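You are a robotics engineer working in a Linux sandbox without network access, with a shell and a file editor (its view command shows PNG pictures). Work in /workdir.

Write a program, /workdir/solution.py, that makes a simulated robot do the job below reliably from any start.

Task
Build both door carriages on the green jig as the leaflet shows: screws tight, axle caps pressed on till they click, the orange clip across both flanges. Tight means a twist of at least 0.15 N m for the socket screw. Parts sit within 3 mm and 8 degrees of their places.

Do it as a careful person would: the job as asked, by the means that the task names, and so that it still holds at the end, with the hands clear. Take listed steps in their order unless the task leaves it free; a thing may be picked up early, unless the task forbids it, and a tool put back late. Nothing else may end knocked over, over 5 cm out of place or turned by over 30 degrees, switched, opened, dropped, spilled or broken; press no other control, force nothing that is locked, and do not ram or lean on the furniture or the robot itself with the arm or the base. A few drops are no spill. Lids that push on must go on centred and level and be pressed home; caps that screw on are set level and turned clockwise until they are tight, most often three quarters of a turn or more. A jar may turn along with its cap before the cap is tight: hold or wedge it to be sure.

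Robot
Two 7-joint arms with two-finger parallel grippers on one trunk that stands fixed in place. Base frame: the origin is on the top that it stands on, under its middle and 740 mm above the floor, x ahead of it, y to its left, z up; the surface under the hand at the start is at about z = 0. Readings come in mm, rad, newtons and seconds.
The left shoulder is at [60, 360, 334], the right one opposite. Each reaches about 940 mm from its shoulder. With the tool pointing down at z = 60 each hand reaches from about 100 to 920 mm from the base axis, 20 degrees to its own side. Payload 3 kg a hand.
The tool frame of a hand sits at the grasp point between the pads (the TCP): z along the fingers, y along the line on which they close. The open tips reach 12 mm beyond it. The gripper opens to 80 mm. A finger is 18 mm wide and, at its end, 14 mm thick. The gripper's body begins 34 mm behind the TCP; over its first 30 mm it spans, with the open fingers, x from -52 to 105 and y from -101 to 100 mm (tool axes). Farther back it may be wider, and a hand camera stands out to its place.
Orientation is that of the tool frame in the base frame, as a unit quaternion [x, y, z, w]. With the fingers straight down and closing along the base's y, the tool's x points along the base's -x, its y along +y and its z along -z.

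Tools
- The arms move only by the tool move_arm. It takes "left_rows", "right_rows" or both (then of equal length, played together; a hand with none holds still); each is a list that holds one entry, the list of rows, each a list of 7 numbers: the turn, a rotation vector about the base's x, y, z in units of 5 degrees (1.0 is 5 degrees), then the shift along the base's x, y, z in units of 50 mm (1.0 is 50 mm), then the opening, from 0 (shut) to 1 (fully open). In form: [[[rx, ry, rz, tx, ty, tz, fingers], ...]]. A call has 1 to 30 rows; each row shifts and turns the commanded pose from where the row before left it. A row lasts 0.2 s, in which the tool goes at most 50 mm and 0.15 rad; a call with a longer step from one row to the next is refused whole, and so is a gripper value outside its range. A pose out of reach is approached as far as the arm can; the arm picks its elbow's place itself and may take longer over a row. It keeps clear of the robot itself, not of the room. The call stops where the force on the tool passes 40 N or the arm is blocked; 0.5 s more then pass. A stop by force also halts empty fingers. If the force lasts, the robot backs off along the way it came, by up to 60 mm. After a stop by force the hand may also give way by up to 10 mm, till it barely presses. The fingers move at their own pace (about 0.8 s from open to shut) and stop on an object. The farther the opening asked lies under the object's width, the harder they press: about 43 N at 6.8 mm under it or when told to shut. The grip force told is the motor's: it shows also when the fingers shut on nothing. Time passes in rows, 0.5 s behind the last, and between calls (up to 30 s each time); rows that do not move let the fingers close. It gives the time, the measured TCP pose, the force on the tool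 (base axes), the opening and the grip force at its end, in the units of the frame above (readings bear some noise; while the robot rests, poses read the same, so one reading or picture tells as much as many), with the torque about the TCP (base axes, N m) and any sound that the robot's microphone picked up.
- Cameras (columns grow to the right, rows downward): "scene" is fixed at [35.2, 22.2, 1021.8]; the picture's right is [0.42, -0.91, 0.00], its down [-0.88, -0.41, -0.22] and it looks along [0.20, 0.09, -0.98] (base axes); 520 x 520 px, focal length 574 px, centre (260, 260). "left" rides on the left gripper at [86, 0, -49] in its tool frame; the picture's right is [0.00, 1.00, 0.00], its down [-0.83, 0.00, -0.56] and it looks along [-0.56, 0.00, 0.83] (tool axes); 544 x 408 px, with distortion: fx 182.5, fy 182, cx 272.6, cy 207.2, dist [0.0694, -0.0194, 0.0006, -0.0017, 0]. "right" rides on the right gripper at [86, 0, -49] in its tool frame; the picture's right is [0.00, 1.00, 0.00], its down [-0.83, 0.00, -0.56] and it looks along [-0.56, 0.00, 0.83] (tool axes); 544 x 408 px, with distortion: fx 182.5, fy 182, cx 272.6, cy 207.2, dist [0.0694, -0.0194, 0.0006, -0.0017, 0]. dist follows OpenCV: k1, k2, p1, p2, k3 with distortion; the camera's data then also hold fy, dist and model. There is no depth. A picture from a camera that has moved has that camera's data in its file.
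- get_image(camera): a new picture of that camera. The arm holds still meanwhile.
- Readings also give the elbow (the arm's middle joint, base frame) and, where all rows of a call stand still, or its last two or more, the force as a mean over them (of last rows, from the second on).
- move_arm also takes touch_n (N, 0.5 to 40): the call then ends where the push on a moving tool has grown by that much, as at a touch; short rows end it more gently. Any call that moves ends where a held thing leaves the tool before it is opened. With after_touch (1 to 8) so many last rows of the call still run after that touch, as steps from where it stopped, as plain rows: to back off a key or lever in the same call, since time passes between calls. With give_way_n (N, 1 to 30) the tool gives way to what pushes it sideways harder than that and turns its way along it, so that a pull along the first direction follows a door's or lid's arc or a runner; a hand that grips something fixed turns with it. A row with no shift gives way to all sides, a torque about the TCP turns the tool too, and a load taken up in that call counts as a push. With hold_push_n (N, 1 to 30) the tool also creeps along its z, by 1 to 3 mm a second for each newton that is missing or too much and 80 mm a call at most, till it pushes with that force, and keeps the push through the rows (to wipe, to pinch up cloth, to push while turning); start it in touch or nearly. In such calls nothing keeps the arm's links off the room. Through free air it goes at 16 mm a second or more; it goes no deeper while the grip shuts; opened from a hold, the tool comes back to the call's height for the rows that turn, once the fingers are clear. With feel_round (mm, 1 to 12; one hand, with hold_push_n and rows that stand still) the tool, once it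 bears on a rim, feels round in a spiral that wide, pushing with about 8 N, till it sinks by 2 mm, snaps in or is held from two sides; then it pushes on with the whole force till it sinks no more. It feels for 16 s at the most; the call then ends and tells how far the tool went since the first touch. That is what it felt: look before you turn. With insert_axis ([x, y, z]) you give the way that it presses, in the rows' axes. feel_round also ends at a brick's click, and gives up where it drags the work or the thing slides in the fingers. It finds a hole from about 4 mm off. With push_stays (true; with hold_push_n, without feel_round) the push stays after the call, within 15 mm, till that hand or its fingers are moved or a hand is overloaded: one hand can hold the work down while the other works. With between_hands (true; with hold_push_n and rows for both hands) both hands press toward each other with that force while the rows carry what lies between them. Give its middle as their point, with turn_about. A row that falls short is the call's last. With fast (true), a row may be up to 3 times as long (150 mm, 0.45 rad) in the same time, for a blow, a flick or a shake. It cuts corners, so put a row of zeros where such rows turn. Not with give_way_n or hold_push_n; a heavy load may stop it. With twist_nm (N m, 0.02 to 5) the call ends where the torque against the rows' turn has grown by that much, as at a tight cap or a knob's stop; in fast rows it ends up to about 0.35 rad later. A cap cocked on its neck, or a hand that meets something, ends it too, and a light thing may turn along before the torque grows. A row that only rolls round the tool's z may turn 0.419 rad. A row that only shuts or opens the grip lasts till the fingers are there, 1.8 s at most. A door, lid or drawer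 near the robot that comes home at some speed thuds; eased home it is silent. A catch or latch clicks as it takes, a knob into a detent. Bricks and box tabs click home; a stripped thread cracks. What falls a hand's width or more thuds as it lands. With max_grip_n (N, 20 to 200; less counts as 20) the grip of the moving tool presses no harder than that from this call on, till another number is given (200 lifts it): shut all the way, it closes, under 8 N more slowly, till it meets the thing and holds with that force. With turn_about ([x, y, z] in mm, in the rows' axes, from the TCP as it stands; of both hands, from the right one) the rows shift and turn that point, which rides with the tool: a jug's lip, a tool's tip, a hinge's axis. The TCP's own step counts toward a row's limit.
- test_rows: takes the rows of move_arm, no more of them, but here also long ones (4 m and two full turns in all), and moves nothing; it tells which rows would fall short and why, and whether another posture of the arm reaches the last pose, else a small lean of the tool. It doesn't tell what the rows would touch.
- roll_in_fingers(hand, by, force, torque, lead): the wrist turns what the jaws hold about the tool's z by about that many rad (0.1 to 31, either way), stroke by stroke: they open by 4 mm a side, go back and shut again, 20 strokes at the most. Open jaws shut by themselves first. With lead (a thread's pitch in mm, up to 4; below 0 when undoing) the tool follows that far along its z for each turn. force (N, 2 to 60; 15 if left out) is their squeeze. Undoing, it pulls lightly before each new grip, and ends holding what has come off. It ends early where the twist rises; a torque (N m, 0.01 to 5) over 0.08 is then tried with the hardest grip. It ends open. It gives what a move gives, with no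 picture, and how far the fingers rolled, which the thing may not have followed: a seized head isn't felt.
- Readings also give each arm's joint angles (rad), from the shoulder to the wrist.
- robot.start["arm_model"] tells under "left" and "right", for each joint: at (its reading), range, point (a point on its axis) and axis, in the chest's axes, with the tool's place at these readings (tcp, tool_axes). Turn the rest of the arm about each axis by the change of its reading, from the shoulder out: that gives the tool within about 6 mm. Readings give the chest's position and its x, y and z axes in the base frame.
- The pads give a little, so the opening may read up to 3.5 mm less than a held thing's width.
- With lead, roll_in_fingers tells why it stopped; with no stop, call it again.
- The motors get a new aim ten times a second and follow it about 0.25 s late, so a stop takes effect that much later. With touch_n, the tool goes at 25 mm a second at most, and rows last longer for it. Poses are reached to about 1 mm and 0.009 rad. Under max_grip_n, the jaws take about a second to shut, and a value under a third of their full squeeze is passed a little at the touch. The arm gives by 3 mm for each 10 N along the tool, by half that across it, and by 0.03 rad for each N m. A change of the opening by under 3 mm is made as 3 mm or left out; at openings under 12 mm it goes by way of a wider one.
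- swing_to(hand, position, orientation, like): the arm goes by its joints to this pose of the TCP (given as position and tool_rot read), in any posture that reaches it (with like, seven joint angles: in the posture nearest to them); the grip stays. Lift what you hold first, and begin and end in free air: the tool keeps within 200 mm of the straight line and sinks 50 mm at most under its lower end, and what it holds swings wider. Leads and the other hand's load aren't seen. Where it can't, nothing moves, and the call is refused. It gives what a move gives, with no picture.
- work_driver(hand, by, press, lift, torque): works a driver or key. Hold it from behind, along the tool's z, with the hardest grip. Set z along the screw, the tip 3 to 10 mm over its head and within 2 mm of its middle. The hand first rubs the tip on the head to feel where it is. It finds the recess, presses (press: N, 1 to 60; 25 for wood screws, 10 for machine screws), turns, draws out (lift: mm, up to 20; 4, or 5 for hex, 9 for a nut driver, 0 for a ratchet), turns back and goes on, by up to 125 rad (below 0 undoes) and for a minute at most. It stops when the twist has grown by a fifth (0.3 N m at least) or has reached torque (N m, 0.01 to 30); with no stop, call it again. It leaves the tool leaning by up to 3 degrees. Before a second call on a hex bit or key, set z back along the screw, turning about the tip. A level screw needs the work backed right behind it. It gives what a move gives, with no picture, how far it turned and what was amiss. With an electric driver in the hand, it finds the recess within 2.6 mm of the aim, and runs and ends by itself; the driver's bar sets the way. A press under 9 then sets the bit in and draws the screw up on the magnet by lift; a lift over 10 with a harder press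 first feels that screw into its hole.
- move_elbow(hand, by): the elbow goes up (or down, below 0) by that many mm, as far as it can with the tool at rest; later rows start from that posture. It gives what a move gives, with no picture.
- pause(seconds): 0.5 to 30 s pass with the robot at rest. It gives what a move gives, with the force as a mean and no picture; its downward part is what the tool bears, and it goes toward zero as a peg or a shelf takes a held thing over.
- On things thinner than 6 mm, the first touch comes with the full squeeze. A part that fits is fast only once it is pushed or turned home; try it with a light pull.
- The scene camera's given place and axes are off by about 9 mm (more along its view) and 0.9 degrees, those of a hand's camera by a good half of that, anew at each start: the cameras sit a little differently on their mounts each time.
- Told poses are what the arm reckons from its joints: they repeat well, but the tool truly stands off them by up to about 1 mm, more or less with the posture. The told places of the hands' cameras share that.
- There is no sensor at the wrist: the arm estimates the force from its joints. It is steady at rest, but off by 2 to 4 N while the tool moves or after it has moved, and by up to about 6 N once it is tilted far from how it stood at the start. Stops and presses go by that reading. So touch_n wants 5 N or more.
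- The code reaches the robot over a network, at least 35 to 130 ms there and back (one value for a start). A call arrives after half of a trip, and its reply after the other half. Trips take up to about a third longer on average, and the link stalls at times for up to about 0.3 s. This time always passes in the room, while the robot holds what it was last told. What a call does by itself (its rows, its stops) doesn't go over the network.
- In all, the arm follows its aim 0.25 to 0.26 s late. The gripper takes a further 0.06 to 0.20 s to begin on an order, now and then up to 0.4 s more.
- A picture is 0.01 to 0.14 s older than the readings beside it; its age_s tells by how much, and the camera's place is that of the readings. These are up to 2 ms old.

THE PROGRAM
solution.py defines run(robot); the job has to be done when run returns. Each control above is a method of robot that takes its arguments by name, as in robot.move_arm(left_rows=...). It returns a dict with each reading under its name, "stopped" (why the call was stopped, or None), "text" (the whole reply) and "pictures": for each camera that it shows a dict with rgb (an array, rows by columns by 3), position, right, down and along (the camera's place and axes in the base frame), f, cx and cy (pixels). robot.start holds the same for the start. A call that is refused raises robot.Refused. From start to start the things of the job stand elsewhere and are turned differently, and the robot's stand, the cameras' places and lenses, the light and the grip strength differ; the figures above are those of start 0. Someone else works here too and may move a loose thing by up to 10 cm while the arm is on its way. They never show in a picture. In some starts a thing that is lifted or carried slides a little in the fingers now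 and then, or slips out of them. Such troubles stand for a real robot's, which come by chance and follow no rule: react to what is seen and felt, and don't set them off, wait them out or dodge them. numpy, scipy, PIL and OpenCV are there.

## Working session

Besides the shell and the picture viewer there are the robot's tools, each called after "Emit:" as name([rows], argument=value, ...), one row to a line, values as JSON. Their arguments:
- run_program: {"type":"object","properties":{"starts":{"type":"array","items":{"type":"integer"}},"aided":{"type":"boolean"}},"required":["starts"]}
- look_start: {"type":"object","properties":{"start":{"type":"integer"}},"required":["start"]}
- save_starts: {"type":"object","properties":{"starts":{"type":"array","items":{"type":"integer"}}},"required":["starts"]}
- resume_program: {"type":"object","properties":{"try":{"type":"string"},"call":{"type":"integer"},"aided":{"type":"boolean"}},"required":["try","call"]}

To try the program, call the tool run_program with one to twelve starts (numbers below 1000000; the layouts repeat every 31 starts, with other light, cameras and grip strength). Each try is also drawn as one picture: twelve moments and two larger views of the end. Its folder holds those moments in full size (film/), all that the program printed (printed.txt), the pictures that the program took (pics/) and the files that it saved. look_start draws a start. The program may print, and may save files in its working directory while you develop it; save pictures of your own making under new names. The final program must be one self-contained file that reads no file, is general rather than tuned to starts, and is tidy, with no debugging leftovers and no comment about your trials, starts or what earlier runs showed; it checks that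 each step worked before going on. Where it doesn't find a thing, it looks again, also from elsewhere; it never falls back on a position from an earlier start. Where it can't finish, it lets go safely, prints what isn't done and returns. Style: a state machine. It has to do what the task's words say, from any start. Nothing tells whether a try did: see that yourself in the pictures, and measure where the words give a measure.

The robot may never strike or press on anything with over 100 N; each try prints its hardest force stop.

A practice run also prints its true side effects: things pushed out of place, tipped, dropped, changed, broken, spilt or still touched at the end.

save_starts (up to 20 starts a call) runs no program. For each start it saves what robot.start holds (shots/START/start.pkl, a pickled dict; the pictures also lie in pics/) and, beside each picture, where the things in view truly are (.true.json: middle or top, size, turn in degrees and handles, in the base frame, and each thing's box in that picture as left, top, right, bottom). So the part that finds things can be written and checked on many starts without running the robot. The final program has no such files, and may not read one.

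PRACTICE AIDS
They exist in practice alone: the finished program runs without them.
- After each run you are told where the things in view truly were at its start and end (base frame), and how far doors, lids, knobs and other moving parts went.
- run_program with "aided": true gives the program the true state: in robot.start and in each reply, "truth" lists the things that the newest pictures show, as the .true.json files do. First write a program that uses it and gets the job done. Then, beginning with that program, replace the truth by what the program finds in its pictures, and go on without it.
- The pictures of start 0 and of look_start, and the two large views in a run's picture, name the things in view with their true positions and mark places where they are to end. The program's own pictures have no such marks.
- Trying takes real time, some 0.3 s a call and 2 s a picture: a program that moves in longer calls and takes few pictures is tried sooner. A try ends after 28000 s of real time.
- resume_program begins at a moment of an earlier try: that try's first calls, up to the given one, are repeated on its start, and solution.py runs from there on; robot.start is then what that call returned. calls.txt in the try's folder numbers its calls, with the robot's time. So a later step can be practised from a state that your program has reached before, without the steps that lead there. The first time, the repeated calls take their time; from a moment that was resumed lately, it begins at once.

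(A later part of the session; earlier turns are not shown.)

```bash
cd /workdir; cat src/60_arm.py; cat dev/spy.py dev/rec.py dev/lg.sh dev/brief.sh
```

```text
# ---------------------------------------------------------------------------------------------- motion

STILL = (0.0,) * 6
LANES = np.arange(-6, 7) * 22.0                 # how far a carried part may pass beside the straight way
LEVELS = (20, 32, 44, 54, 62, 75, 95, 120, 150)             # how high it may pass over the table


class Blocked(Trouble):
    """The arm did not get where it was sent."""


class Bumped(Blocked):
    """The arm was stopped by something in its way."""


class Dropped(Trouble):
    """The part left the fingers."""


def cheapest_lanes(costs):
    """For each stage the lane of the cheapest way through a grid of costs, from the middle lane back to it."""
    count = costs.shape[1]
    change = np.abs(np.arange(count)[:, None] - np.arange(count))
    lengths = np.where(change <= 1, np.hypot(change, 1), 1e9)
    totals, choices = np.where(np.arange(count) == count // 2, 0, np.inf), []
    for before, after in zip(costs, costs[1:]):
        options = totals + lengths * (before + after[:, None])
        totals, choices = options.min(1), [options.argmin(1), *choices]
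    lanes = [count // 2]
    for choice in choices:
        lanes.insert(0, choice[lanes[0]])
    return lanes


class Link:
    """Calls the robot and keeps its latest readings."""

    def __init__(self, robot):
        self.robot, self.readings = robot, robot.start
        self.clicks = 0                         # how many have been heard so far

    def call(self, control, **arguments):
        try:
            reply = getattr(self.robot, control)(**arguments)
        except self.robot.Refused as refusal:
            raise Blocked(f'{control} was refused: {refusal}') from None
        heard = reply['text'].partition('heard:')[2]
        self.clicks += 'snap' in heard or 'click' in heard
        if control in ('move_arm', 'swing_to'):
            self.readings = reply
        return reply


class Arm:
    """Moves one arm: straight short moves, and travel along planned ways."""

    def __init__(self, link, room, side):
        start = link.robot.start
        self.link, self.room, self.side = link, room, side
        self.sign = 1 if side == 'right' else -1
        self.chain = Chain(start['arm_model'][side], np.array(start['chest position']), self.sign)
        self.foot = Thing(FOOT, frame(*self.chain.shoulder[:2]))
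        self.camera = Camera()
        self.order = float(np.clip(self.opening, 0, 80))       # the opening that the fingers are told to keep
        self.load = None                                       # the carried part, in the tool frame
        self.berth = tool_frame(*self.chain.shoulder[:2] + [185, -295 * self.sign], 270, -58 * self.sign)
        self.parking = self.chain.solve(self.berth[None])[0][0]
        room.arms.append(self)

    def reading(self, name):
        return np.array(self.link.readings[f'{self.side}_{name}'], float)

    @property
    def told(self):
        return rigid(self.reading('position'), Rotation.from_quat(self.reading('tool_rot')).as_matrix())

    @property
    def pose(self):
        return shifted(self.told @ self.camera.fingers, self.camera.lag + self.camera.shift)

    def as_told(self, pose):
        return shifted(pose, -self.camera.lag - self.camera.shift) @ inverse(self.camera.fingers)

    @property
    def joints(self):
        return self.reading('joint angles')

    @property
    def opening(self):
        return float(self.reading('opening'))

    def look(self):
        picture = self.link.call('get_image', camera=self.side)['pictures'][self.side]
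        others = np.vstack([arm.balls(arm.joints) for arm in self.room.arms if arm is not self])
        return View(self.camera, picture, self.told, self.opening, others)

    def balls(self, joints):
        pose, limbs = self.chain.limbs(joints[None])
        hand = np.array([(0, y, z, 48) for y in (-62, 0, 62) for z in (-30, -90)] + [(80, 0, -60, 35)]
                        + ball_row((0, 0, -140), (0, 0, -240), 55, 3), float)
        return np.vstack([limbs[0], np.c_[carry(pose[0], hand[:, :3]), hand[:, 3]]])

    def clearance(self, joints, opening=None, skip=()):
        return self.room.clearance(self, joints, self.opening if opening is None else opening, self.load, skip)

    def rows(self, steps):
        """The argument that gives this hand a row for each step (turn in rad, shift in mm)."""
        rows = [[*np.degrees(step[:3]) / 5, *step[3:] / 50, self.order / 80] for step in np.array(steps, float)]
        return {f'{self.side}_rows': [np.array(rows).tolist()]}

    def steps(self, poses):
        stops = np.array([self.told, *map(self.as_told, poses)])
        return np.c_[turn_between(stops[:-1], stops[1:]), np.diff(stops[:, :3, 3], axis=0)]

    def play(self, steps, **options):
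        """One call that makes the steps; gives the reason if it stopped."""
        reply = self.link.call('move_arm', **self.rows(steps), **options)
        self.check_load()
        return reply['stopped']

    def send(self, poses, rests=0, **options):
        """One call that leads the tool from where it is through the poses."""
        return self.play([*self.steps(poses), *[STILL] * rests], **options)

    def reach(self, *poses):
        """The robot's own verdict on the poses: 2 if it can go straight through them, 1 if it can get to the last."""
        verdict = self.link.call('test_rows', **self.rows(self.steps(poses)))['text']
        return ('fall short' not in verdict) + ('no clear posture' not in verdict)

    def check_load(self):
        if self.load and self.opening < 1.5:
            self.load = None
            self.room.traces.append(self.pose[:3, 3] * [1, 1, 0])
            raise Dropped('the part left the fingers')

    def move(self, poses, rests=0):
        """Follows the poses through free air."""
        for first in range(0, len(poses), 28):
            batch = poses[first:first + 28]
            stopped = self.send(batch, rests if first + 28 >= len(poses) else 0)
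            if not stopped and 4 < gap(self.pose, batch[-1])[0] < 12:
                stopped = self.send(between(self.pose, batch[-1], 12, 0.12), 1)
            distance, angle = gap(self.pose, batch[-1])
            if stopped:
                raise Bumped(stopped)
            if distance > 4 or angle > 3:
                raise Blocked(f'the {self.side} arm fell short')

    def line(self, goal, step=20.0, rests=0):
        self.move(between(self.pose, goal, step, 0.12), rests)

    def withdraw(self, by, step=14.0):
        """Draws the tool back from the work; if the usual way is barred, along the fingers or straight up."""
        start = self.pose
        for goal in backed_off(start, by), start @ frame(z=-by), shifted(start, by * UP):
            with suppress(Blocked):
                return self.line(goal, step, rests=1)
        raise Blocked(f'the {self.side} hand could not draw back')

    def settle(self, goal, step=20.0):
        """A straight move that is repeated until the tool stands well over the goal."""
        for _ in range(3):
            self.line(goal, step, rests=1)
            if norm((self.pose - goal)[:2, 3]) < 0.45:
                return

    def feel(self, goal, force=7.0, step=4.0):
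        """Goes toward the goal until something pushes back with that force, and leaves no push on it."""
        poses, way = between(self.pose, goal, step, 0.1), unit((goal - self.pose)[:3, 3])
        if not any(self.send(poses[first:first + 30], touch_n=force) for first in range(0, len(poses), 30)):
            lag = (goal - self.pose)[:3, 3] @ way
            if 1.5 < lag < 15:
                self.play([(0, 0, 0, *-lag * way)])

    def feel_round(self, reach, force):
        """Presses the part down on a rim and circles until it sinks in."""
        self.play([STILL] * 3, hold_push_n=force, feel_round=reach, insert_axis=[0, 0, -1])

    def roll(self, degrees, **options):
        """Turns the tool about its own z, which is clockwise from above; tells whether it was stopped."""
        count = int(abs(degrees) // 20) + 1
        return bool(self.play([[*self.told[:3, 2] * np.radians(degrees) / count, 0, 0, 0]] * count, **options))

    def grip(self, opening):
        self.order = float(np.clip(opening, 0, 80))
        if opening > 0:
            self.load = None
        self.play([STILL])

    def swing(self, pose, posture):
        """Goes to a near pose by the joints, which puts the elbow right; close to things it rises for that."""
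        room = self.clearance(np.linspace(self.joints, posture, 9))
        rise = 30 * UP * (pose[2, 3] < 50 or room.min() < min(room[0], room[-1], 8) - 3)
        if rise.any():
            self.line(shifted(self.pose, rise))
        told = self.as_told(shifted(pose, rise))
        reply = self.link.call('swing_to', hand=self.side, position=told[:3, 3].tolist(), like=posture.tolist(),
                               orientation=Rotation.from_matrix(told[:3, :3]).as_quat().tolist())
        self.check_load()
        if reply['stopped']:
            raise Bumped(reply['stopped'])
        if rise.any():
            self.line(pose)

    def stretch(self, start, end, step):
        """Postures between two others, near enough together to be rows of one call."""
        poses = self.chain.forward(np.linspace(start, end, 13))[0]
        most = max(norm(np.diff(poses[:, :3, 3], axis=0)).max() / step,
                   norm(turn_between(poses[:-1], poses[1:])).max() / 0.125, np.abs(end - start).max() / 12 / 0.2)
        return np.linspace(start, end, max(1, int(np.ceil(12 * most))) + 1)[1:]

    def detours(self, start, end):
        """Lists of postures to pass on the way, the plainest first."""
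        yield []
        ends = np.array([start, end])
        poses = self.chain.forward(ends)[0]
        outward = unit((poses[:, :3, 3] - self.chain.shoulder) * [1, 1, 0])
        for height, out in ((25, 0), (60, 15), (110, 30), (110, -60), (190, 40), (190, -90)):
            raised, fine = self.chain.solve(shifted(poses, height * UP + out * outward), ends)
            if fine.any():
                yield list(raised[fine])
        random = np.random.default_rng(0)
        for count in range(150):
            vias = ends + random.normal(size=(2, 7)) * [0.35, 0.3, 0, 0.3, 0.3, 0.35, 0.6] - [0, 0.25, 0, 0, 0, 0, 0]
            vias = np.clip(vias, self.chain.low + 0.2, self.chain.high - [0.2, 0.2, 0.2, 0.06, 0.2, 0.2, 0.2])
            yield [vias.mean(0)] if count % 3 == 0 else list(vias)

    def lattice(self, goal, end):
        """Tool poses, by stage and lane, that would rest the carried part on the table on its way to the goal."""
        start, middle = self.pose, self.load.middle
        sweep = self.chain.forward(np.linspace(self.joints, end, 12))[0]
        yaw = np.diff(np.unwrap(np.arctan2(sweep[:, 1, 1], sweep[:, 0, 1]))).sum()
        lean = turn_between(start, frame(yaw=-np.degrees(yaw)) @ goal)
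        way = (carry(goal, middle) - carry(start, middle)) * [1, 1, 0]
        shares = np.linspace(0, 1, int(max(norm(way) / 22, abs(yaw) / 0.24, norm(lean) / 0.12)) + 3)[:, None]
        spins = Rotation.from_rotvec(shares * yaw * UP) * Rotation.from_rotvec(shares * lean)
        turns = spins.as_matrix() @ start[:3, :3]
        places = carry(start, middle) + shares * way - turns @ middle
        places[:, 2] = -(turns[:, 2] @ self.load.skin.T).min(1)
        poses = np.array([[rigid(place + lane * np.cross(UP, unit(way)), turn) for lane in LANES]
                          for place, turn in zip(places, turns)])
        return poses, np.repeat((self.joints + shares * (end - self.joints))[:, None], len(LANES), 1)

    def low_way(self, goal, end, opening):
        """Postures that carry a part level, low and mostly over bare table, where a slip does least harm; or None."""
        poses, seeds = self.lattice(goal, end)
        middles = carry(poses.reshape(-1, 4, 4), self.load.middle[None]).reshape(*poses.shape[:2], 3)
        harm = self.room.harm(middles, self.load.kind)
        costs, heights, pending = np.full(harm.shape, np.inf), np.zeros(harm.shape), np.ones(harm.shape, bool)
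        for level in LEVELS:
            if pending.any():
                raised = shifted(poses[pending], level * UP)
                postures, fine = self.chain.solve(raised, seeds[pending], seeds[pending, 2])
                room = np.where(fine, self.clearance(postures, opening), -FAR)
                cost = 1 + (level / 40) ** 2 + harm[pending] + np.maximum(11 - room, 0) ** 2
                cost += 40 * np.maximum(postures[:, 3] - self.chain.high[3] + 0.15, 0)
                heights[pending] = np.where(cost < costs[pending], level, heights[pending])
                costs[pending] = np.minimum(cost, costs[pending])
                pending[pending] = room < 11
        lanes = cheapest_lanes(costs)
        stops, heights, seeds = (grid[np.arange(len(lanes)), lanes] for grid in (poses, heights, seeds))
        heights[[0, -1]] = np.maximum(heights[[0, -1]], [self.pose[2, 3], goal[2, 3]] - stops[[0, -1], 2, 3])
        heights = maximum_filter1d(heights, 3)
        stops = [self.pose, *shifted(stops, heights[:, None] * UP), goal]
        legs = [between(a, b, 32, 0.125) for a, b in zip(stops, stops[1:])]
        seeds = np.repeat(np.vstack([seeds, end]), [len(leg) for leg in legs], 0)
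        path, fine = self.chain.solve(np.concatenate(legs), seeds, seeds[:, 2])
        room = self.clearance(path, opening)
        smooth = np.abs(np.diff(np.vstack([self.joints, path]), axis=0)).max() < 0.4
        return path if fine.all() and smooth and room.min() >= min(room[0] - 1, room[-1] - 1, 4) else None

    def route(self, end, opening, step):
        """Postures that lead to the end posture and keep well clear of the room."""
        start, best = self.joints, (-np.inf, None)
        ends = self.clearance(np.array([start, end]), opening)
        for count, vias in enumerate(self.detours(start, end)):
            stops = [start, *vias, end]
            path = np.vstack([self.stretch(a, b, step) for a, b in zip(stops, stops[1:])])
            dense = np.vstack([path, (path + np.vstack([start, path[:-1]])) / 2])
            away = norm((dense[:, None] - [start, end]) * [1, 1, 0.5, 1, 0.4, 0.6, 0.3])
            wanted = np.minimum(12, (np.minimum(ends, 12) - 1 + 30 * away).min(1))
            spare = (self.clearance(dense, opening) - wanted).min()
            if spare >= 0:
                return path
            best = max(best, (spare - 0.01 * len(path), path), key=lambda entry: entry[0])
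            if count > 30 and best[0] > -7:
                break
        if best[0] < -9:
            raise Blocked(f'no clear way for the {self.side} arm')
        return best[1]

    def strays(self, postures, planned):
        """How far the elbow is from its planned place; huge where a joint is at its end."""
        elbows = self.chain.forward(np.vstack([postures, planned]))[1][:, 3]
        inside = ((postures > self.chain.low + 0.01) & (postures < self.chain.high - 0.01)).all(1)
        twisted = np.abs(postures - planned)[:, [2, 4]].max(1) > 1.1
        return np.where(inside & ~twisted, norm(elbows[:len(postures)] - elbows[len(postures):]), np.inf)

    def travel(self, goal, posture=None, opening=None):
        """Goes to the goal by a planned way, putting the elbow back wherever the robot would let it drift."""
        if posture is None:
            (posture,), (fine,) = self.chain.solve(goal[None])
            if not fine:
                raise Blocked(f'out of reach of the {self.side} arm')
        if opening is not None:
            self.order = float(opening)
        width = max(self.opening, self.order)
        path = self.low_way(goal, posture, width) if self.load else None
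        if path is None:
            path = self.route(posture, width, 26.0 if self.load else 42.0)
        poses = self.chain.forward(path)[0]
        poses[-1] = goal
        done = 0
        while done < len(path):
            postures = self.chain.track(self.joints, poses[done:])
            floor = np.minimum(self.clearance(path[done:], width), 5) - 2
            fine = (self.strays(postures, path[done:]) < 110) & (self.clearance(postures, width) >= floor)
            count = len(fine) if fine.all() else int(np.argmin(fine))
            self.move(poses[done:done + count], rests=int(fine.all()))
            done += count
            if done < len(path):
                self.swing(poses[done], path[done])
                done += 1
        if self.strays(self.joints[None], posture[None])[0] > 60:
            self.swing(goal, posture)
        if abs(self.opening - self.order) > 3 and self.order > 0:
            self.grip(self.order)

    def park(self):
        if gap(self.pose, self.berth)[0] > 10:
            self.room.working = None
            self.travel(self.berth)


# ---- development spy (not part of the final program)
import pickle, time, os, sys, traceback
LOGF = open('log.txt', 'w', buffering=1); REC = []; CTX = {'state': None, 'job': None, 'truth': []}
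def say(*a): print(*a, file=LOGF)
def r1(v): return np.round(np.array(v, float), 1).tolist()
NAMES = {'bracket': 'roller bracket', 'block': 'anti-jump block', 'wheel': 'door wheel', 'clip': 'pair clip', 'cap': 'axle cap', 'screw': 'socket screw', 'jig': 'jig'}
def true_of(th):
    c = [t for t in CTX['truth'] if t['name'] == NAMES.get(th.kind.name)]
    if not c: return ''
    t = min(c, key=lambda t: norm(np.array(t['centre']) - th.middle))
    return f"TRUE d={r1(np.array(t['centre']) - th.middle)} yaw={t['yaw']} tilt={t['tilt']}"
_call = Link.call
def call(s, control, **k):
    t = time.time()
    try: r = _call(s, control, **k)
    except Blocked as e: say('      REFUSED', e); raise
    if control == 'get_image': CTX['img'] = r; return r
    if control == 'test_rows':
        CTX['n'] = CTX.get('n', 0) + 1; say(f"      #{CTX['n']} test", r['text'][:400].replace('\n', ' | ')); return r
    side = k.get('hand') or ('left' if 'left_rows' in k else 'right'); rows = k.get(side + '_rows', [[]])[0]
    o = {a: b for a, b in k.items() if not a.endswith('_rows') and a not in ('hand', 'like', 'orientation', 'position', 'insert_axis')}
    extra = [l[:150] for l in r['text'].split('\n') if not l.startswith(('left', 'right', 'chest', 'clock', 'stops so', 'hardest press'))]
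    CTX['n'] = CTX.get('n', 0) + 1
    say(f"      #{CTX['n']} {r['clock']:.1f} {control[:5]} {side[0]} n={len(rows)} {o or ''} at {r[side + '_position']} F{r[side + '_wrist_force']} op {r[side + '_opening']} {CTX['state'] == 'TIGHTEN' and 'T%s g%s' % (r[side + '_wrist_torque'], r[side + '_finger_force']) or ''} {extra or ''}")
    CTX['text'] = r['text']
    return r
Link.call = call
def look(s):
    o = s.link.call('get_image', camera=s.side); CTX['truth'] = o.get('truth', []); CTX['n'] = CTX.get('n', 0) + 1
    others = np.vstack([arm.balls(arm.joints) for arm in s.room.arms if arm is not s])
    v = View(s.camera, o['pictures'][s.side], s.told, s.opening, others); j = CTX['job']
    REC.append(dict(n=CTX['n'], state=CTX['state'], side=s.side, told=s.told, opening=s.opening, others=others, truth=CTX['truth'], pic={a: b for a, b in o['pictures'][s.side].items() if a != 'rgb'},
        png=cv2.imencode('.png', np.asarray(o['pictures'][s.side]['rgb']))[1], place=j.place and j.place.name, load=s.load and (s.load.kind.name, s.load.pose.copy()), joints=[a.joints for a in j.arms],
        loose=[(t.kind.name, t.pose.copy(), t.doubt, t.checked, t.astray) for t in j.room.loose], fitted=[(p.name, p.part.pose.copy()) for p in j.places if p.part], jig=j.room.jig and j.room.jig.pose.copy()))
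    say(f"      #{CTX['n']} look {s.side[0]} [{len(REC) - 1}]")
    return v
Arm.look = look
_refit = Room.refit
def refit(s, thing, view, play, *a, **k):
    seen = _refit(s, thing, view, play, *a, **k); nm = [n for n, v in globals().items() if v is play]
    say(f"    refit {thing.kind.name} {nm} moved {r1(seen.thing.middle - thing.middle)} turn {r1(np.degrees(turn_between(thing.pose, seen.thing.pose)))} sup {seen.support:.2f} out {seen.outline:.2f} fill {seen.fill:.2f} -> {r1(seen.thing.middle)} {heading(seen.thing.pose):.1f}", true_of(seen.thing))
    return seen
Room.refit = refit
_locate = locate
def locate(kind, *a):
    seen = _locate(kind, *a); t = seen.thing
    say(f"    locate {kind.name} {r1(t.middle)} tilt {np.degrees(np.arccos(t.pose[2, 2].clip(-1, 1))):.0f} out {seen.outline:.2f} sup {seen.support:.2f} shown {seen.shown:.2f}", true_of(t)); return seen
_step = Job.step
def step(s, state):
    CTX['state'], CTX['job'] = state.name, s; t = time.process_time(); old = s.trouble
    say(f"== {state.name} {s.place and s.place.name} #{CTX.get('n', 0)}")
    new = _step(s, state)
    if s.trouble is not old and not isinstance(s.trouble, Trouble): print(''.join(traceback.format_exception(s.trouble))[-600:])
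    if s.trouble is not old: say('  !! TROUBLE', s.trouble); CTX.setdefault('troubles', []).append(f"#{CTX['n']} {state.name} {s.place and s.place.kind.name}: {str(s.trouble)[:70]}")
    if state is State.SURVEY: say('  loose', [(t.kind.name, r1(t.middle), round(float(t.doubt), 1)) for t in s.room.loose], 'missing', {k.name: n for k, n in s.missing().items()})
    if state is State.CHOOSE and new in (State.APPROACH, State.SHOVE):
        g = s.grip; say(f"  grip {g.thing.kind.name} {r1(g.thing.middle)} {g.arm.side} direct={s.direct} yaw {heading(g.pose @ frame(pitch=180)):.0f} tilt {np.degrees(np.arcsin(g.pose[2, 0])):.0f} shove {g.shove is not None and r1(g.shove)} astray {g.thing.astray is not None} at {r1(g.local[:3, 3])} w {g.width} op {g.opening} cost {g.cost:.1f} cpu {time.process_time() - t:.1f}")
    CTX.setdefault('count', Counter())[state.name] += 1
    return new
Job.step = step
_run = run
def run(robot):
    t = time.time()
    try: _run(robot)
    except Exception: say(traceback.format_exc()); print(traceback.format_exc()[-700:])
    j = CTX['job']
    pickle.dump(dict(rec=REC, start={k: v for k, v in robot.start.items() if k != 'pictures'}, cams={a.side: a.camera.__dict__ for a in j.arms}, fixtures=[(t.kind.name, t.pose) for t in j.room.fixtures]), open('rec.pkl', 'wb'))
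    c = CTX.get('count', Counter())
    print(f"clock {j.link.readings['clock']:.0f} real {time.time() - t:.0f} cpu {time.process_time():.0f} calls {CTX['n']} stage {c['STAGE']} search {c['SEARCH']} inspect {c['INSPECT']} shove {c['SHOVE']} approach {c['APPROACH']}")
    for x in CTX.get('troubles', [])[:8]: print(x)
def restore(robot, name, n):
    """a Job as it stood at the look numbered n of an earlier run"""
    d = pickle.load(open(f'/workdir/runs/{name}/rec.pkl', 'rb')); r = [x for x in d['rec'] if x['n'] <= n][-1]
    nxt = [x for x in d['rec'] if x['n'] > n and x['state'] != 'SURVEY']
    if r['state'] in ('SURVEY', 'CHECK', 'TIGHTEN'): r = dict(nxt[0], side=r['side'], load=None)
    for k in ('arm_model',): robot.start[k] = d['start'][k]
    KINDS = {k.name: k for k in (BRACKET, BLOCK, SCREW, WHEEL, CAP, CLIP, JIG, TABS, KEY, HOLDER, LEAFLET, STAND, WALL)}
    j = Job(robot); room = j.room; CTX['job'] = j; CTX['n'] = n
    for a in j.arms:
        a.camera.__dict__.update(d['cams'][a.side])
        if a.side == r['side']: j.arm = room.working = a
    room.fixtures = [Thing(KINDS[k], P) for k, P in d['fixtures']]; room.jig = Thing(JIG, r['jig']); room.loose = [Thing(KINDS[k[0]], *k[1:]) for k in r['loose']]
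    j.places = lay_out(room.jig)
    for p in j.places:
        if p.name in dict(r['fitted']):
            p.part = Thing(p.kind, dict(r['fitted'])[p.name]); room.fitted.append(p.part); p.done = p.kind is not SCREW or p.part.pose[2, 3] < 20
    j.place = next((p for p in j.places if not p.done), None)
    return j
def drive(j, state, until=lambda j, s: False):
    while state is not State.END and not until(j, state): state = j.step(state)
    return state
import sys; sys.path.insert(0,'/workdir/dev')
from data import *
S=load(); np.set_printoptions(suppress=True,linewidth=200,precision=1)
from sol import *
KINDS={k.name:k for k in (BRACKET,BLOCK,SCREW,WHEEL,CAP,CLIP,JIG,TABS,KEY,HOLDER,LEAFLET,STAND,WALL)}
NAMES = {'bracket': 'roller bracket', 'block': 'anti-jump block', 'wheel': 'door wheel', 'clip': 'pair clip', 'cap': 'axle cap', 'screw': 'socket screw'}
class Run:
    def __init__(s,name):
        s.d=pickle.load(open(glob.glob(f'/workdir/runs/{name}*/rec.pkl')[0] if '_' not in name else f'/workdir/runs/{name}/rec.pkl','rb')); s.rec=s.d['rec']; s.cams={}
        for side,c in s.d['cams'].items(): s.cams[side]=Camera(); s.cams[side].__dict__.update(c)
        for side,c in s.cams.items():
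            if c.told_mount is None:
                sh=c.shift; c.__init__(); c.calibrate([s.view(i) for i,r in enumerate(s.rec) if r['side']==side and r['state']=='SURVEY']); c.shift=sh
    def view(s,i):
        r=s.rec[i]; return View(s.cams[r['side']],dict(r['pic'],rgb=cv2.imdecode(r['png'],1)),r['told'],r['opening'],r['others'])
    def held(s,i,v):
        n,P=s.rec[i]['load']; return Thing(KINDS[n],v.tool@P)
    def fitted(s,i):
        return [Thing(KINDS[n.split()[0] if ' on ' in n or ' in ' in n else n.split()[-1]],P) for n,P in s.rec[i]['fitted']]
    def true(s,i,th):
        c=[t for t in s.rec[i]['truth'] if t['name']==NAMES[th.kind.name]]
        return min(c,key=lambda t:norm(np.array(t['centre'])-th.middle)) if c else None
    def room(s,i):
        class R: start=dict(s.d['start'])
        link=Link(R); room=Room(); arms=[Arm(link,room,x) for x in ('right','left')]; r=s.rec[i]
        room.fixtures=[Thing(KINDS[n],P) for n,P in s.d['fixtures']]; room.jig=Thing(JIG,r['jig']); room.loose=[Thing(KINDS[k[0]],*k[1:]) for k in r['loose']]; room.fitted=s.fitted(i)
        for a,q in zip(arms,r['joints']):
            a.camera=s.cams[a.side]; put(a,q)
            if a.side==r['side']:
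                room.working=a; a.load=r['load'] and Thing(KINDS[r['load'][0]],r['load'][1]); link.readings[a.side+'_opening']=r['opening']
        return room,arms
def put(a,q):
    P=a.chain.forward(q[None])[0][0]; L=a.link.readings; L[a.side+'_joint angles']=q; L[a.side+'_position']=P[:3,3]; L[a.side+'_tool_rot']=Rotation.from_matrix(P[:3,:3]).as_quat()
def crop(v,centre,things=(),half=45,size=360,text='',blockers=()):
    c=np.round(v.project(np.array(centre,float))); z=size/(2*half)
    im=cv2.warpAffine(v.rgb,np.c_[np.eye(2)*z,size/2-c*z],(size,size),flags=cv2.INTER_CUBIC)
    for t,col in zip(things,[(255,0,255),(0,255,255),(255,255,0),(0,255,0)]*9):
        p,_=visible_edges(v,t,[b for b in list(things)+list(blockers) if b is not t and norm(b.middle-t.middle)>5])
        for q in (v.project(carry(t.pose,p))-c)*z+size/2: cv2.circle(im,tuple(np.round(q*8).astype(int)),10,col,-1,cv2.LINE_AA,3)
    cv2.putText(im,text,(4,14),0,0.45,(255,255,0),1); return im
#!/bin/bash
# lg.sh run from to
awk -v a=$2 -v b=$3 '{ if (match($0,/#[0-9]+/)) n=substr($0,RSTART+1,RLENGTH-1)+0; if (n>=a && n<=b) print }' /workdir/runs/$1/log.txt | sed -E 's/stopped in row [0-9]* \([a-z]* hand\)://; s/; the commanded.*//; s/the force on the tool changed by as much as was asked/TOUCH/; s/the torque grew by the amount asked/TWIST/; s/move_ //; s/^ +/ /; s/-0\.0/0/g; s/\.0([],])/\1/g; s/, /,/g' | cut -c1-200
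#!/bin/bash
# brief.sh run from to : states, grips, troubles
/workdir/dev/lg.sh $1 $2 $3 | grep "^==\|grip \|TROUBLE\|locate\|XX\|REFUSED" | grep -v "^== CHOOSE\|^== RECOVER" | sed -E 's/^== ([A-Z]+) .* (#[0-9]+)$/\1\2/; s/ shove False//; s/ astray False//; s/ cpu [0-9.]+//' | awk '/^[A-Z]+#/{printf "%s ", $0; n=1; next} {if(n)print ""; n=0; print}'; echo
```

```bash
cd /workdir; sed -n 1,140p src/70_plan.py; grep -n "clip" runs/045_start73/log.txt | grep "==" | head -20
```

```text
# -------------------------------------------------------------------------------------------- planning

@dataclass(eq=False)
class Place:
    """Where one part belongs: at its anchors, which are points on the places that carry it."""
    name: str
    kind: Kind
    anchors: list
    entry: float = 0.0                          # how far above its seat the part first meets what carries it
    drop: float = 0.0                           # how far above its seat it is let go
    part: Thing = None
    turned: float = 0.0                         # degrees by which its screw has been turned
    done: bool = False

    @property
    def seat(self):
        poses = [carrier.pose for carrier, _ in self.anchors]
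        points = np.array([carry(pose, point) for pose, (_, point) in zip(poses, self.anchors)])
        along = points[-1] - points[0] if len(points) > 1 else poses[0][:3, 0]
        return frame(*points.mean(0), np.degrees(np.arctan2(along[1], along[0])))

    @property
    def pose(self):
        return self.part.pose if self.part else self.seat

    @property
    def hover(self):
        """How far above its seat the part is clear of everything on the jig."""
        return 58 - self.seat[2, 3]


def lay_out(jig):
    """All places, in the leaflet's order."""
    base = Place('jig', JIG, [], part=jig)
    sides = {'left': -1, 'right': 1}
    brackets = [Place(f'{side} bracket', BRACKET, [(base, (75 * sign, 1, 18))], 10) for side, sign in sides.items()]
    blocks = [Place(f'block on the {on.name}', BLOCK, [(on, (0, 7, 4))], 6) for on in brackets]
    screws = [Place(f'screw in the {on.name}', SCREW, [(on, (0, -6.5, 4))], 14, 2.2) for on in brackets]
    axles = [(f'{side} axle of the {on.name}', on, 37 * sign) for on in brackets for side, sign in sides.items()]
    wheels = [Place(f'wheel on the {name}', WHEEL, [(on, (x, 15.5, 6))], 19.5, 3.5) for name, on, x in axles]
    caps = [Place(f'cap on the {name}', CAP, [(on, (x, 15.5, 19))], 7) for name, on, x in axles]
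    clip = Place('clip', CLIP, [(brackets[0], (43, -31.5, 15)), (brackets[1], (-43, -31.5, 15))], 11)
    return brackets + blocks + screws + wheels + caps + [clip]


@dataclass
class Site:
    """A spot for the fingers on a part that lies in its usual way, in the frame of the top under it."""
    pose: np.ndarray                            # the fingers close along its y
    width: float
    cost: float = 0.0
    fits: bool = True                           # whether the part can go to its place in this grip


SITES = {
    BRACKET: [Site(frame(x, -31.5, 12.5 + 2 * (x != 0)), 4, abs(x) / 8, abs(x) < 30) for x in (0, -26, 26, -46, 46)],
    BLOCK: [Site(frame(0, y, 8, 90), 22, abs(y) / 3) for y in (0, -14, 14)]
    + [Site(frame(z=8), 51, 2, False), Site(frame(0, -6, 7, roll=90), 14, 2, False)],
    SCREW: [Site(frame(21.6, 0, 6.2), 13), Site(frame(13, 0, 6.2, 90), 27, 3, False)],
    WHEEL: [Site(frame(0, 0, 6.5, yaw), 34) for yaw in range(0, 180, 15)] + [Site(frame(z=6, roll=90), 12, 2, False)],
    CAP: [Site(frame(0, 0, 6.5, yaw), 16) for yaw in range(0, 180, 15)] + [Site(frame(z=6, roll=90), 12, 2, False)],
    CLIP: [Site(frame(x, 0, 8), 14, abs(x) / 6, abs(x) < 20) for x in (0, -15, 15, -34, 34)]
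    + [Site(frame(x, 0, 9, roll=90), 18, 2, False) for x in (0, -34, 34)],
}
LANDINGS = {        # ways to let a stray part go: its axis, that axis's angle from upright, leeway, turns still needed
    BRACKET: [(2, 0, 30, 0), (2, 90, 20, 1)],
    BLOCK: [(2, 0, 25, 0), (0, 0, 20, 1), (0, 180, 20, 1)],
    SCREW: [(2, 79, 35, 0)],
    WHEEL: [(2, 0, 45, 0), (2, 180, 45, 0)],
    CAP: [(2, 0, 33, 0), (2, 90, 22, 1)],
    CLIP: [(2, 0, 15, 0), (0, 0, 3, 1), (0, 180, 3, 1)],
}


@dataclass
class Manner:
    """A family of grips that is tried at each site."""
    tilts: tuple
    skews: tuple = (0,)                         # degrees by which the closing fingers may turn the part
    lifts: tuple = (0, 2.5)                     # how far above the site the fingers may stay
    shorts: tuple = (0,)                        # how far short of the site they may stay
    spares: tuple = (15, 7)                     # how much wider than the part they open
    swivels: tuple = (0.0,)                     # how far the elbow is swung aside
    rise: float = 55.0                          # how far back from the grip the way in begins
    slack: float = 0.0                          # how much nearer than usual the hand may come to its own arm
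    least: float = 0.0                          # the room that has to be left beyond the usual margins


FITTING = Manner((0, 11, -11), lifts=(0,))
FITTING_SCREW = Manner((45, 41, 49), lifts=(0,))
PLAIN = Manner((0, 11, -11, 22, -22, 34, 45, 53, -45), skews=(0, 22, -22))
CRAMPED = Manner((0, -20, 20, 34, 45, 50, 53, 56), (0, 9, -9, 18, -18, 36, -36), (0, 4.5), (0, 2.5, 5), (8,),
                 (0, 0.5, -0.5), rise=35, slack=13, least=-1.2)
PINCH = np.array([4.0, 8.0])                    # how far the TCP stays behind a site along the fingers, and above it
SHOVE = 55.0                                    # how far a part is pushed to get it into the open
BACK = 110.0                                    # behind this x a part is hard to reach and near the table's edge
STAGE_COST = 12.0                               # cost of laying a part down and taking it again
TURN_COST = 30.0                                # cost of each further turn that a stray part needs
STROKE = 72.0                                   # degrees that the fingers can turn a screw between flange and block


def loosened(width):
    """The opening at which the fingers just let go of a part."""
    return max(width + 6.5, 13.0)


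def lowest(tilt):
    """How low over a top the TCP of a tilted tool can be."""
    lean = np.radians(tilt)
    return max(1.2 + TIP * np.cos(lean) + 9 * abs(np.sin(lean)), 15.2 + 1.25 * (tilt - 53))


def backed_off(poses, by):
    """Tool poses drawn back, half along the fingers and half upward."""
    return shifted(poses, by * unit(UP - poses[..., :3, 2]))


@dataclass
class Grip:
    """One way for one arm to take a part, or else to shove it."""
    arm: Arm
    thing: Thing
    manner: Manner
    local: np.ndarray                           # the tool in the frame of the top under the part
    held: np.ndarray                            # the part in the tool frame, once the fingers have closed
    width: float
    opening: float
    cost: float
    shove: np.ndarray = None                    # the shift by which the shut fingers push the part
    posture: np.ndarray = None                  # at the hover

    @property
    def pose(self):
        return self.thing.ground @ self.local

    @property
    def hover(self):
        return backed_off(self.pose, self.manner.rise)

1026:== APPROACH clip #714
1032:== PICK clip #718
1040:== CARRY clip #724
1048:== FIT clip #727
1067:== CHECK clip #739
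1070:== CHOOSE clip #740
```

```bash
cd /workdir; cat src/40_sight.py
```

```text
# ----------------------------------------------------------------------------------------------- sight

ON_TOP = np.array([4.0, 4.0, 0.01, 1e-4, 1e-4, 0.15])      # play in mm and rad of a thing that rests on a level top
ANYHOW = np.array([4.0, 4.0, 4.0, 0.25, 0.25, 0.25])       # the same for a part that may lie in any way


def ramp(values, none, full):
    return np.clip((values - none) / (full - none), 0, 1)


def sort_colours(view):
    """For each colour of the job, how well each pixel fits it (0 to 1), judged against the bare table."""
    red, yellow = view.hues
    bare = (np.abs(red) < 0.06) & (np.abs(yellow) < 0.06) & (view.open > 0)
    light = view.smooth.max(2)
    light /= np.median(light[bare]) if bare.sum() > 3000 else 160
    blue, green = ramp(yellow, -0.3, -0.46), ramp(red - yellow, -0.1, -0.24) * ramp(red, -0.14, -0.3)
    crimson = ramp(0.35 * red - yellow, -0.02, 0.06)
    plain = (1 - blue) * (1 - green) * ramp(red, 0.45, 0.3)
    return {'blue': blue, 'green': green, 'paper': ramp(red + yellow, -0.06, -0.16),
            'red': ramp(red, 0.18, 0.48) * crimson * ramp(light, 0.2, 0.3),
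            'orange': ramp(red, 0.17, 0.31) * (1 - crimson) * ramp(light, 0.2, 0.3),
            'wood': ramp(red + yellow, 0.03, 0.1),
            'grey': ramp(red + yellow, -0.08, -0.24) * plain * ramp(light, 0.2, 0.35),
            'black': ramp(light, 0.55, 0.3) * np.maximum(plain, ramp(light, 0.2, 0.12))}


def cover(view, things, margin=0):
    """Mask of the pixels that the things take up, and of margin pixels around them."""
    mask = np.zeros_like(view.open)
    for thing in things:
        for solid in thing.kind.solids:
            points = carry(thing.pose, np.vstack([solid.corners, solid.edges(np.full(3, 1000.0))[0]]))
            points = points[view.depth(points) > 10]
            if len(points):
                view.paint(mask, points)
    return cv2.dilate(mask, np.ones((2 * margin + 1,) * 2))


class Window:
    """A square piece of a picture, scaled so that outlines of one kind of thing are cheap to try in it."""

    def __init__(self, view, kind, colour, usable, middle, slack):
        self.view, self.kind = view, kind
        radius = 1.1 * norm(view.project(middle + kind.radius * ROUND) - view.project(middle)).max()
        self.scale = min(26 / radius, 2.0)
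        self.rim = int(np.ceil(max(3, 2.5 * self.scale)))
        self.half, self.slack = int(radius * self.scale) + self.rim + 1, int(slack * self.scale) + 1
        self.centre = view.project(middle)
        warp = np.c_[np.eye(2) * self.scale, self.half + self.slack - self.centre * self.scale]
        size = (2 * (self.half + self.slack) + 1,) * 2
        self.known = cv2.warpAffine(np.float32(usable), warp, size)
        self.votes = cv2.warpAffine((2 * colour - 1) * usable, warp, size)

    def stencil(self, pose):
        """Weights that are positive inside the thing's outline and negative on a band around it."""
        inside = np.zeros((2 * self.half + 1,) * 2, np.uint8)
        pixels = (self.view.project(carry(pose, self.kind.corners)) - self.centre) * self.scale + self.half
        ends = np.cumsum([len(solid.corners) for solid in self.kind.solids])[:-1]
        for piece in np.split(np.round(pixels * 8).astype(np.int32), ends):
            cv2.fillConvexPoly(inside, cv2.convexHull(piece), 1, shift=3)
        band = cv2.dilate(inside, cv2.getStructuringElement(cv2.MORPH_ELLIPSE, (2 * self.rim + 1,) * 2)) - inside
        return np.float32(inside / max(inside.sum(), 1) - band / max(band.sum(), 1)) / 2

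    def scores(self, pose):
        """The score of the outline at each place in the window."""
        return cv2.matchTemplate(self.votes, self.stencil(pose), cv2.TM_CCORR)

    def places(self, points):
        """Rows and columns of those scores that have the middle of the window's thing at the points."""
        places = np.round((self.view.project(points) - self.centre) * self.scale).clip(-self.slack, self.slack)
        return tuple(places.astype(int).T[::-1] + self.slack)

    def slide(self, pose):
        """The best score of the outline anywhere in the window, and the pixel that the thing's middle is then at."""
        _, best, _, place = cv2.minMaxLoc(self.scores(pose))
        return best, self.view.project(carry(pose, self.kind.middle)) + (np.array(place) - self.slack) / self.scale

    def rate(self, pose):
        """How well the colour fills the outline and ends at it (1 at best), and the share of it that is in view."""
        stencil, inner = self.stencil(pose), slice(self.slack, -self.slack)
        shown = (np.abs(stencil) * self.known[inner, inner]).sum()
        return (stencil * self.votes[inner, inner]).sum() / max(shown, 0.2), shown


ROUND = unit(np.array([way for way in itertools.product((-1, 0, 1), repeat=3) if any(way)], float))


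def rate(view, thing, usable):
    return Window(view, thing.kind, view.colour(thing.kind.colour), usable, thing.middle, 0).rate(thing.pose)


def search(view, kind, colour, usable, spot, slack):
    """Poses, near the spot of the thing's middle, at which its outline best fits the colour; one for each half turn."""
    def posed(middle, yaw):
        pose = frame(yaw=yaw) @ kind.rest
        return shifted(pose, middle - carry(pose, kind.middle))

    window, period = Window(view, kind, colour, usable, spot, slack), 360 if kind is SCREW else kind.period
    yaws = np.arange(0, period, 15.0) if period else np.zeros(1)
    results = [window.slide(posed(spot, yaw)) for yaw in yaws]
    best = int(np.argmax([score for score, _ in results]))
    if results[best][0] < 0.3:
        return []
    middle = view.land(results[best][1], spot[2])[0]
    window = Window(view, kind, colour, usable, middle, 4 + slack / 6)
    poses = []
    for flip in (0, 180) if period == 360 else (0,):
        near = yaws[best] + flip + (np.arange(-16, 17, 4.0) if period else np.zeros(1))
        (_, pixel), yaw = max(((window.slide(posed(middle, yaw)), yaw) for yaw in near), key=lambda pair: pair[0][0])
        poses.append(posed(view.land(pixel, spot[2])[0], yaw))
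    return poses


def visible_edges(view, thing, blockers):
    """Points on the thing's edges that the view shows, and the edges' directions, in the thing's frame."""
    eye = carry(inverse(thing.pose), view.eye)
    pieces = [solid.edges(eye) for solid in thing.kind.solids] + thing.kind.rings
    points, tangents = (np.vstack(column) for column in zip(*pieces))
    world = carry(thing.pose, points)
    shown = view.shows(world) & ~thing.hides(world, view.eye)
    sight = unit(thing.middle - view.eye)
    for other in blockers:
        if norm(np.cross(other.middle - view.eye, sight)) < other.kind.radius + thing.kind.radius:
            shown &= ~other.hides(world, view.eye)
    return points[shown], tangents[shown]


def filling(view, thing, blockers):
    """The share of the thing's faces, just inside its edges, that shows its colour."""
    points, core = visible_edges(view, thing, blockers)[0], thing.kind.core
    inner = carry(thing.pose, core + 0.8 * (points - core))
    return view.sample(view.colour(thing.kind.colour), inner).mean() if len(points) else 0.0


def find_edges(view, pixels, normals, reach):
    """How far along each normal the nearest strong edge of the picture lies, and a weight for it."""
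    steps = np.arange(-reach - 0.75, reach + 0.76, 0.25)
    line = pixels[:, None] + steps[:, None] * normals[:, None]
    beside = normals[:, None, ::-1] * [-0.8, 0.8]
    profile = sum(cv2.remap(view.smooth, np.float32(line + beside * side), None, cv2.INTER_CUBIC) for side in BOTH) / 2
    slope, steps = norm(profile[:, 4:] - profile[:, :-4]), steps[2:-2]
    inner = slope[:, 1:-1]
    crests = inner * (inner >= slope[:, :-2]) * (inner >= slope[:, 2:])
    best, every = np.argmax(np.sqrt(crests) * np.exp(-0.7 * (steps[1:-1] / reach) ** 2), 1), np.arange(len(pixels))
    offsets = steps[best + 1] + 0.25 * peak(*(slope[every, best + k] for k in range(3))).clip(-1, 1)
    shade = np.maximum(170 / (profile.mean((1, 2)) + 60), 1)
    return offsets, ramp(crests[every, best] * shade, 6, 26)


def find_outline(view, thing, pixels, normals, reach):
    """How far along each normal the thing's colour ends, and a weight that is 0 off its outline."""
    def read(image, steps):
        return cv2.remap(image, np.float32(pixels[:, None] + steps[:, None] * normals[:, None]), None, cv2.INTER_LINEAR)

    steps = np.arange(-reach - 1.5, reach + 1.51, 0.25)
    outward = np.round(read(np.float32(cover(view, [thing])), np.array([-1.8, 1.8])) @ [1, -1])
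    sums = np.cumsum(read(2 * view.colour(thing.kind.colour) - 1, steps) * outward[:, None], 1)
    best, top = np.argmax(sums - 0.05 * np.abs(steps), 1), sums.max(1)
    return steps[best] + 0.125, ramp(np.minimum(top, top - sums[:, -1]), 0.5, 4)


def fit_edges(thing, views, play, blockers=(), axes=np.eye(3), rough=(), fine=(2.5, 1.5, 1.5)):
    """Moves the thing, within its play along and about the axes, until its edges lie on those in the views.

    It looks for the outline of its colour within the rough reaches (pixels), then for all its edges within the
    fine ones.  Gives the pose and the share of the edges that the pictures bear out.
    """
    pose, moved, support = thing.pose, np.zeros(6), 0.0
    for stage, reach in enumerate([*rough, *fine]):
        if stage in (0, len(rough)):
            seen = [(view, *visible_edges(view, Thing(thing.kind, pose), blockers)) for view in views]
            seen = [entry for entry in seen if len(entry[1]) > 5]
        if not seen:
            return pose, 0.0
        middle, rows = carry(pose, thing.kind.middle), []
        for view, points, tangents in seen:
            world = carry(pose, points)
            ways = np.stack([tangents @ pose[:3, :3].T, *(np.broadcast_to(axis, world.shape) for axis in axes.T),
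                             *(np.cross(axis, world - middle) for axis in axes.T)])
            pixels = view.project(world)
            flow = (view.project(world + 1e-3 * ways) - pixels) / 1e-3
            normals = unit(flow[0])[:, ::-1] * [-1, 1]
            found = (find_outline(view, Thing(thing.kind, pose), pixels, normals, reach) if stage < len(rough)
                     else find_edges(view, pixels, normals, reach))
            rows.append(((flow[1:] * normals).sum(2).T, *found))
        slopes, offsets, strengths = (np.concatenate(column) for column in zip(*rows))
        step = np.zeros(6)
        for _ in range(4):
            weights = strengths / (1 + ((offsets - slopes @ step) / (0.35 * reach)) ** 2)
            step = np.linalg.solve((slopes.T * weights) @ slopes + np.diag(play ** -2.0),
                                   (slopes.T * weights) @ offsets - moved / play ** 2)
        turn = Rotation.from_rotvec(axes @ step[3:]).as_matrix()
        pose, moved = rigid(middle + axes @ step[:3] - turn @ middle, turn) @ pose, moved + step
        support = np.mean(strengths * np.exp(-((offsets - slopes @ step) / 0.8) ** 2))
    return pose, support


@dataclass
class Sighting:
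    thing: Thing
    outline: float                              # how well the colour fits the outline
    shown: float                                # the share of the outline that is in view
    support: float                              # the share of the edges that the picture bears out
    fill: float = 1.0                           # the share of the faces that show the colour

    @property
    def score(self):
        return self.outline + self.support

    @property
    def sound(self):
        return self.outline > 0.5 and self.shown > 0.55 and self.score > 0.9 and self.thing.doubt < 15


def blobs(mask):
    """The pixels of each patch of a mask."""
    _, labels, stats, _ = cv2.connectedComponentsWithStats(mask)
    return [np.argwhere(labels == label)[:, ::-1] for label in 1 + np.flatnonzero(stats[1:, cv2.CC_STAT_AREA] > 12)]


def blob_spot(view, kind, pixels, ground, least):
    """Where the middle of a thing that shows at these pixels would be; None if they cannot show such a thing."""
    spot = view.land(pixels.mean(0), ground(view, pixels.mean(0)) + carry(kind.rest, kind.middle)[2])[0]
    reach = norm(spot - view.eye)
    area = np.prod(np.sort(kind.size)[1:]) * (view.lens[0, 0] / max(view.depth(spot), 1)) ** 2
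    return spot if reach < 470 and view.eye[2] - spot[2] > 0.33 * reach and least < len(pixels) / area < 5 else None


def spot_things(view, kind, usable, ground, blockers=()):
    """All things of a kind that the view shows lying in their usual way."""
    colour, usable, found = view.colour(kind.colour), usable.copy(), []
    for pixels in blobs(cv2.morphologyEx(np.uint8(colour > 0.5) & usable, cv2.MORPH_CLOSE, np.ones((3, 3)))):
        for _ in range(3):
            best, floor, spot = None, ground(view, pixels.mean(0)), blob_spot(view, kind, pixels, ground, 0.15)
            if spot is None:
                break
            for pose in search(view, kind, colour, usable, spot, np.ptp(pixels, axis=0).max() / 2.5):
                pose, support = fit_edges(Thing(kind, pose), [view], ON_TOP, blockers, rough=(8, 4))
                outline, shown = rate(view, Thing(kind, pose), usable)
                thing = Thing(kind, pose, (norm(spot - view.eye) / 200 / max(shown * min(2 * support, 1), 0.1)) ** 2)
                if ground(view, view.project(thing.middle)) == floor and (not best or outline + support > best.score):
                    best = Sighting(thing, outline, shown, support)
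            if best is None or best.outline < 0.3 or best.shown < 0.4:
                break
            found.append(best)
            usable &= 1 - cover(view, [best.thing], 1)
            pixels = pixels[usable[pixels[:, 1], pixels[:, 0]] > 0]
            if len(pixels) < 12:
                break
    return found


def rank_turns(kind, sights, middle, reach, step):
    """For turns of all sorts, the pose near the middle whose outline best fits the colour; the best first."""
    grid = middle + np.stack(np.meshgrid(*[np.arange(-reach, reach + 0.1, step)] * 3), -1).reshape(-1, 3)
    grid = grid[grid[:, 2] > 0.3 * kind.size.min()]
    windows = [Window(view, kind, colour, usable, middle, 1.6 * reach * view.lens[0, 0] / norm(middle - view.eye))
               for view, colour, usable in sights]
    places, found = [window.places(grid) for window in windows], []
    pitches = range(0, 61, 15) if kind is BRACKET else range(0, 181, 30)
    for pitch, yaw, spin in itertools.product(pitches, range(0, 360, 15), range(0, kind.period or 1, 90)):
        if pitch % 180 or spin == 0 and yaw < max(kind.period, 1):
            turn = frame(yaw=yaw, pitch=pitch) @ frame(yaw=spin) @ frame(*-kind.middle)
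            scores = sum(window.scores(shifted(turn, middle))[place] for window, place in zip(windows, places))
            found.append((scores.max(), shifted(turn, grid[scores.argmax()])))
    return [pose for _, pose in sorted(found, key=lambda entry: -entry[0])]


def wrong_way_up(thing, views):
    """How far (0 to 1) the views fail to show a dark opening in the thing's underside, or show one on its top."""
    doubts = []
    for view in views if thing.kind.hollow else []:
        facing = unit(thing.middle - view.eye) @ thing.pose[:3, 2]
        face = thing.pose @ frame(z=thing.kind.size[2] * (facing < 0))
        inner, rim = (view.sample(view.smooth, carry(face, points))[:, 0].mean() + 5 for points in thing.kind.hollow)
        dark = ramp(1 - inner / rim, 0.05, 0.3)
        doubts.append(ramp(abs(facing), 0.1, 0.45) * (dark if facing < 0 else 1 - dark))
    return sum(doubts) / len(views)


def locate(kind, sights, spot, blockers):
    """A part that lies in any way near the spot, from sights (view, colour, usable pixels) of it from several sides."""
    def fitted(pose):
        pose, support = fit_edges(Thing(kind, pose), views, ANYHOW, blockers, rough=() if kind is WHEEL else (4,),
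                                  fine=(3, 2, 1.5, 1.5))
        thing = Thing(kind, pose)
        outline, shown = np.mean([Window(view, kind, colour, usable, thing.middle, 0).rate(pose)
                                  for view, colour, usable in sights], 0)
        return Sighting(thing, outline, shown, support * (1 - wrong_way_up(thing, views)))

    views, starts = [view for view, _, _ in sights], []
    rough = rank_turns(kind, sights, spot * [1, 1, 0] + 27 * UP, 27, 3)[0]
    axes, most = (slice(0, 3), 16) if kind.period else (slice(2, 3), 40)
    for pose in rank_turns(kind, sights, carry(rough, kind.middle), 6, 1.5):
        if len(starts) < most and all(np.abs(pose - other)[:3, axes].max() > 0.35 for other in starts):
            starts.append(pose)
    found = sorted(map(fitted, starts), key=lambda seen: -seen.score)[:3]
    if kind is not BRACKET:
        flips = [frame(*kind.middle, roll=roll) @ frame(*-kind.middle) for roll in (0, 90, 180, 270)]
        found += [fitted(seen.thing.pose @ flip) for seen in found for flip in flips]
    return max(found, key=lambda seen: seen.score)


def settled(thing, right=False):
    """A part with the way that it lies worked out: in its usual way on the table (or taken to fall so), or astray."""
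    kind, pose = thing.kind, thing.pose
    if kind is WHEEL and pose[2, 2] < 0:
        pose = pose @ frame(z=kind.size[2], roll=180)
    if not kind.period:
        pose = pose @ frame(yaw=np.degrees(np.arctan2(-pose[2, 1], -pose[2, 0])))
    floor = max(thing.skin[:, 2].min(), 0)
    if right or floor < 3 and pose[2, :3] @ kind.rest[2, :3] > np.cos(np.radians(12 if kind.radius < 20 else 4)):
        usual = frame(yaw=heading(pose @ inverse(kind.rest))) @ kind.rest
        return Thing(kind, shifted(usual, (thing.middle - carry(usual, kind.middle)) * [1, 1, 0]), 0.5)
    return Thing(kind, pose, astray=shifted(pose, [*-thing.middle[:2], -floor]))
```

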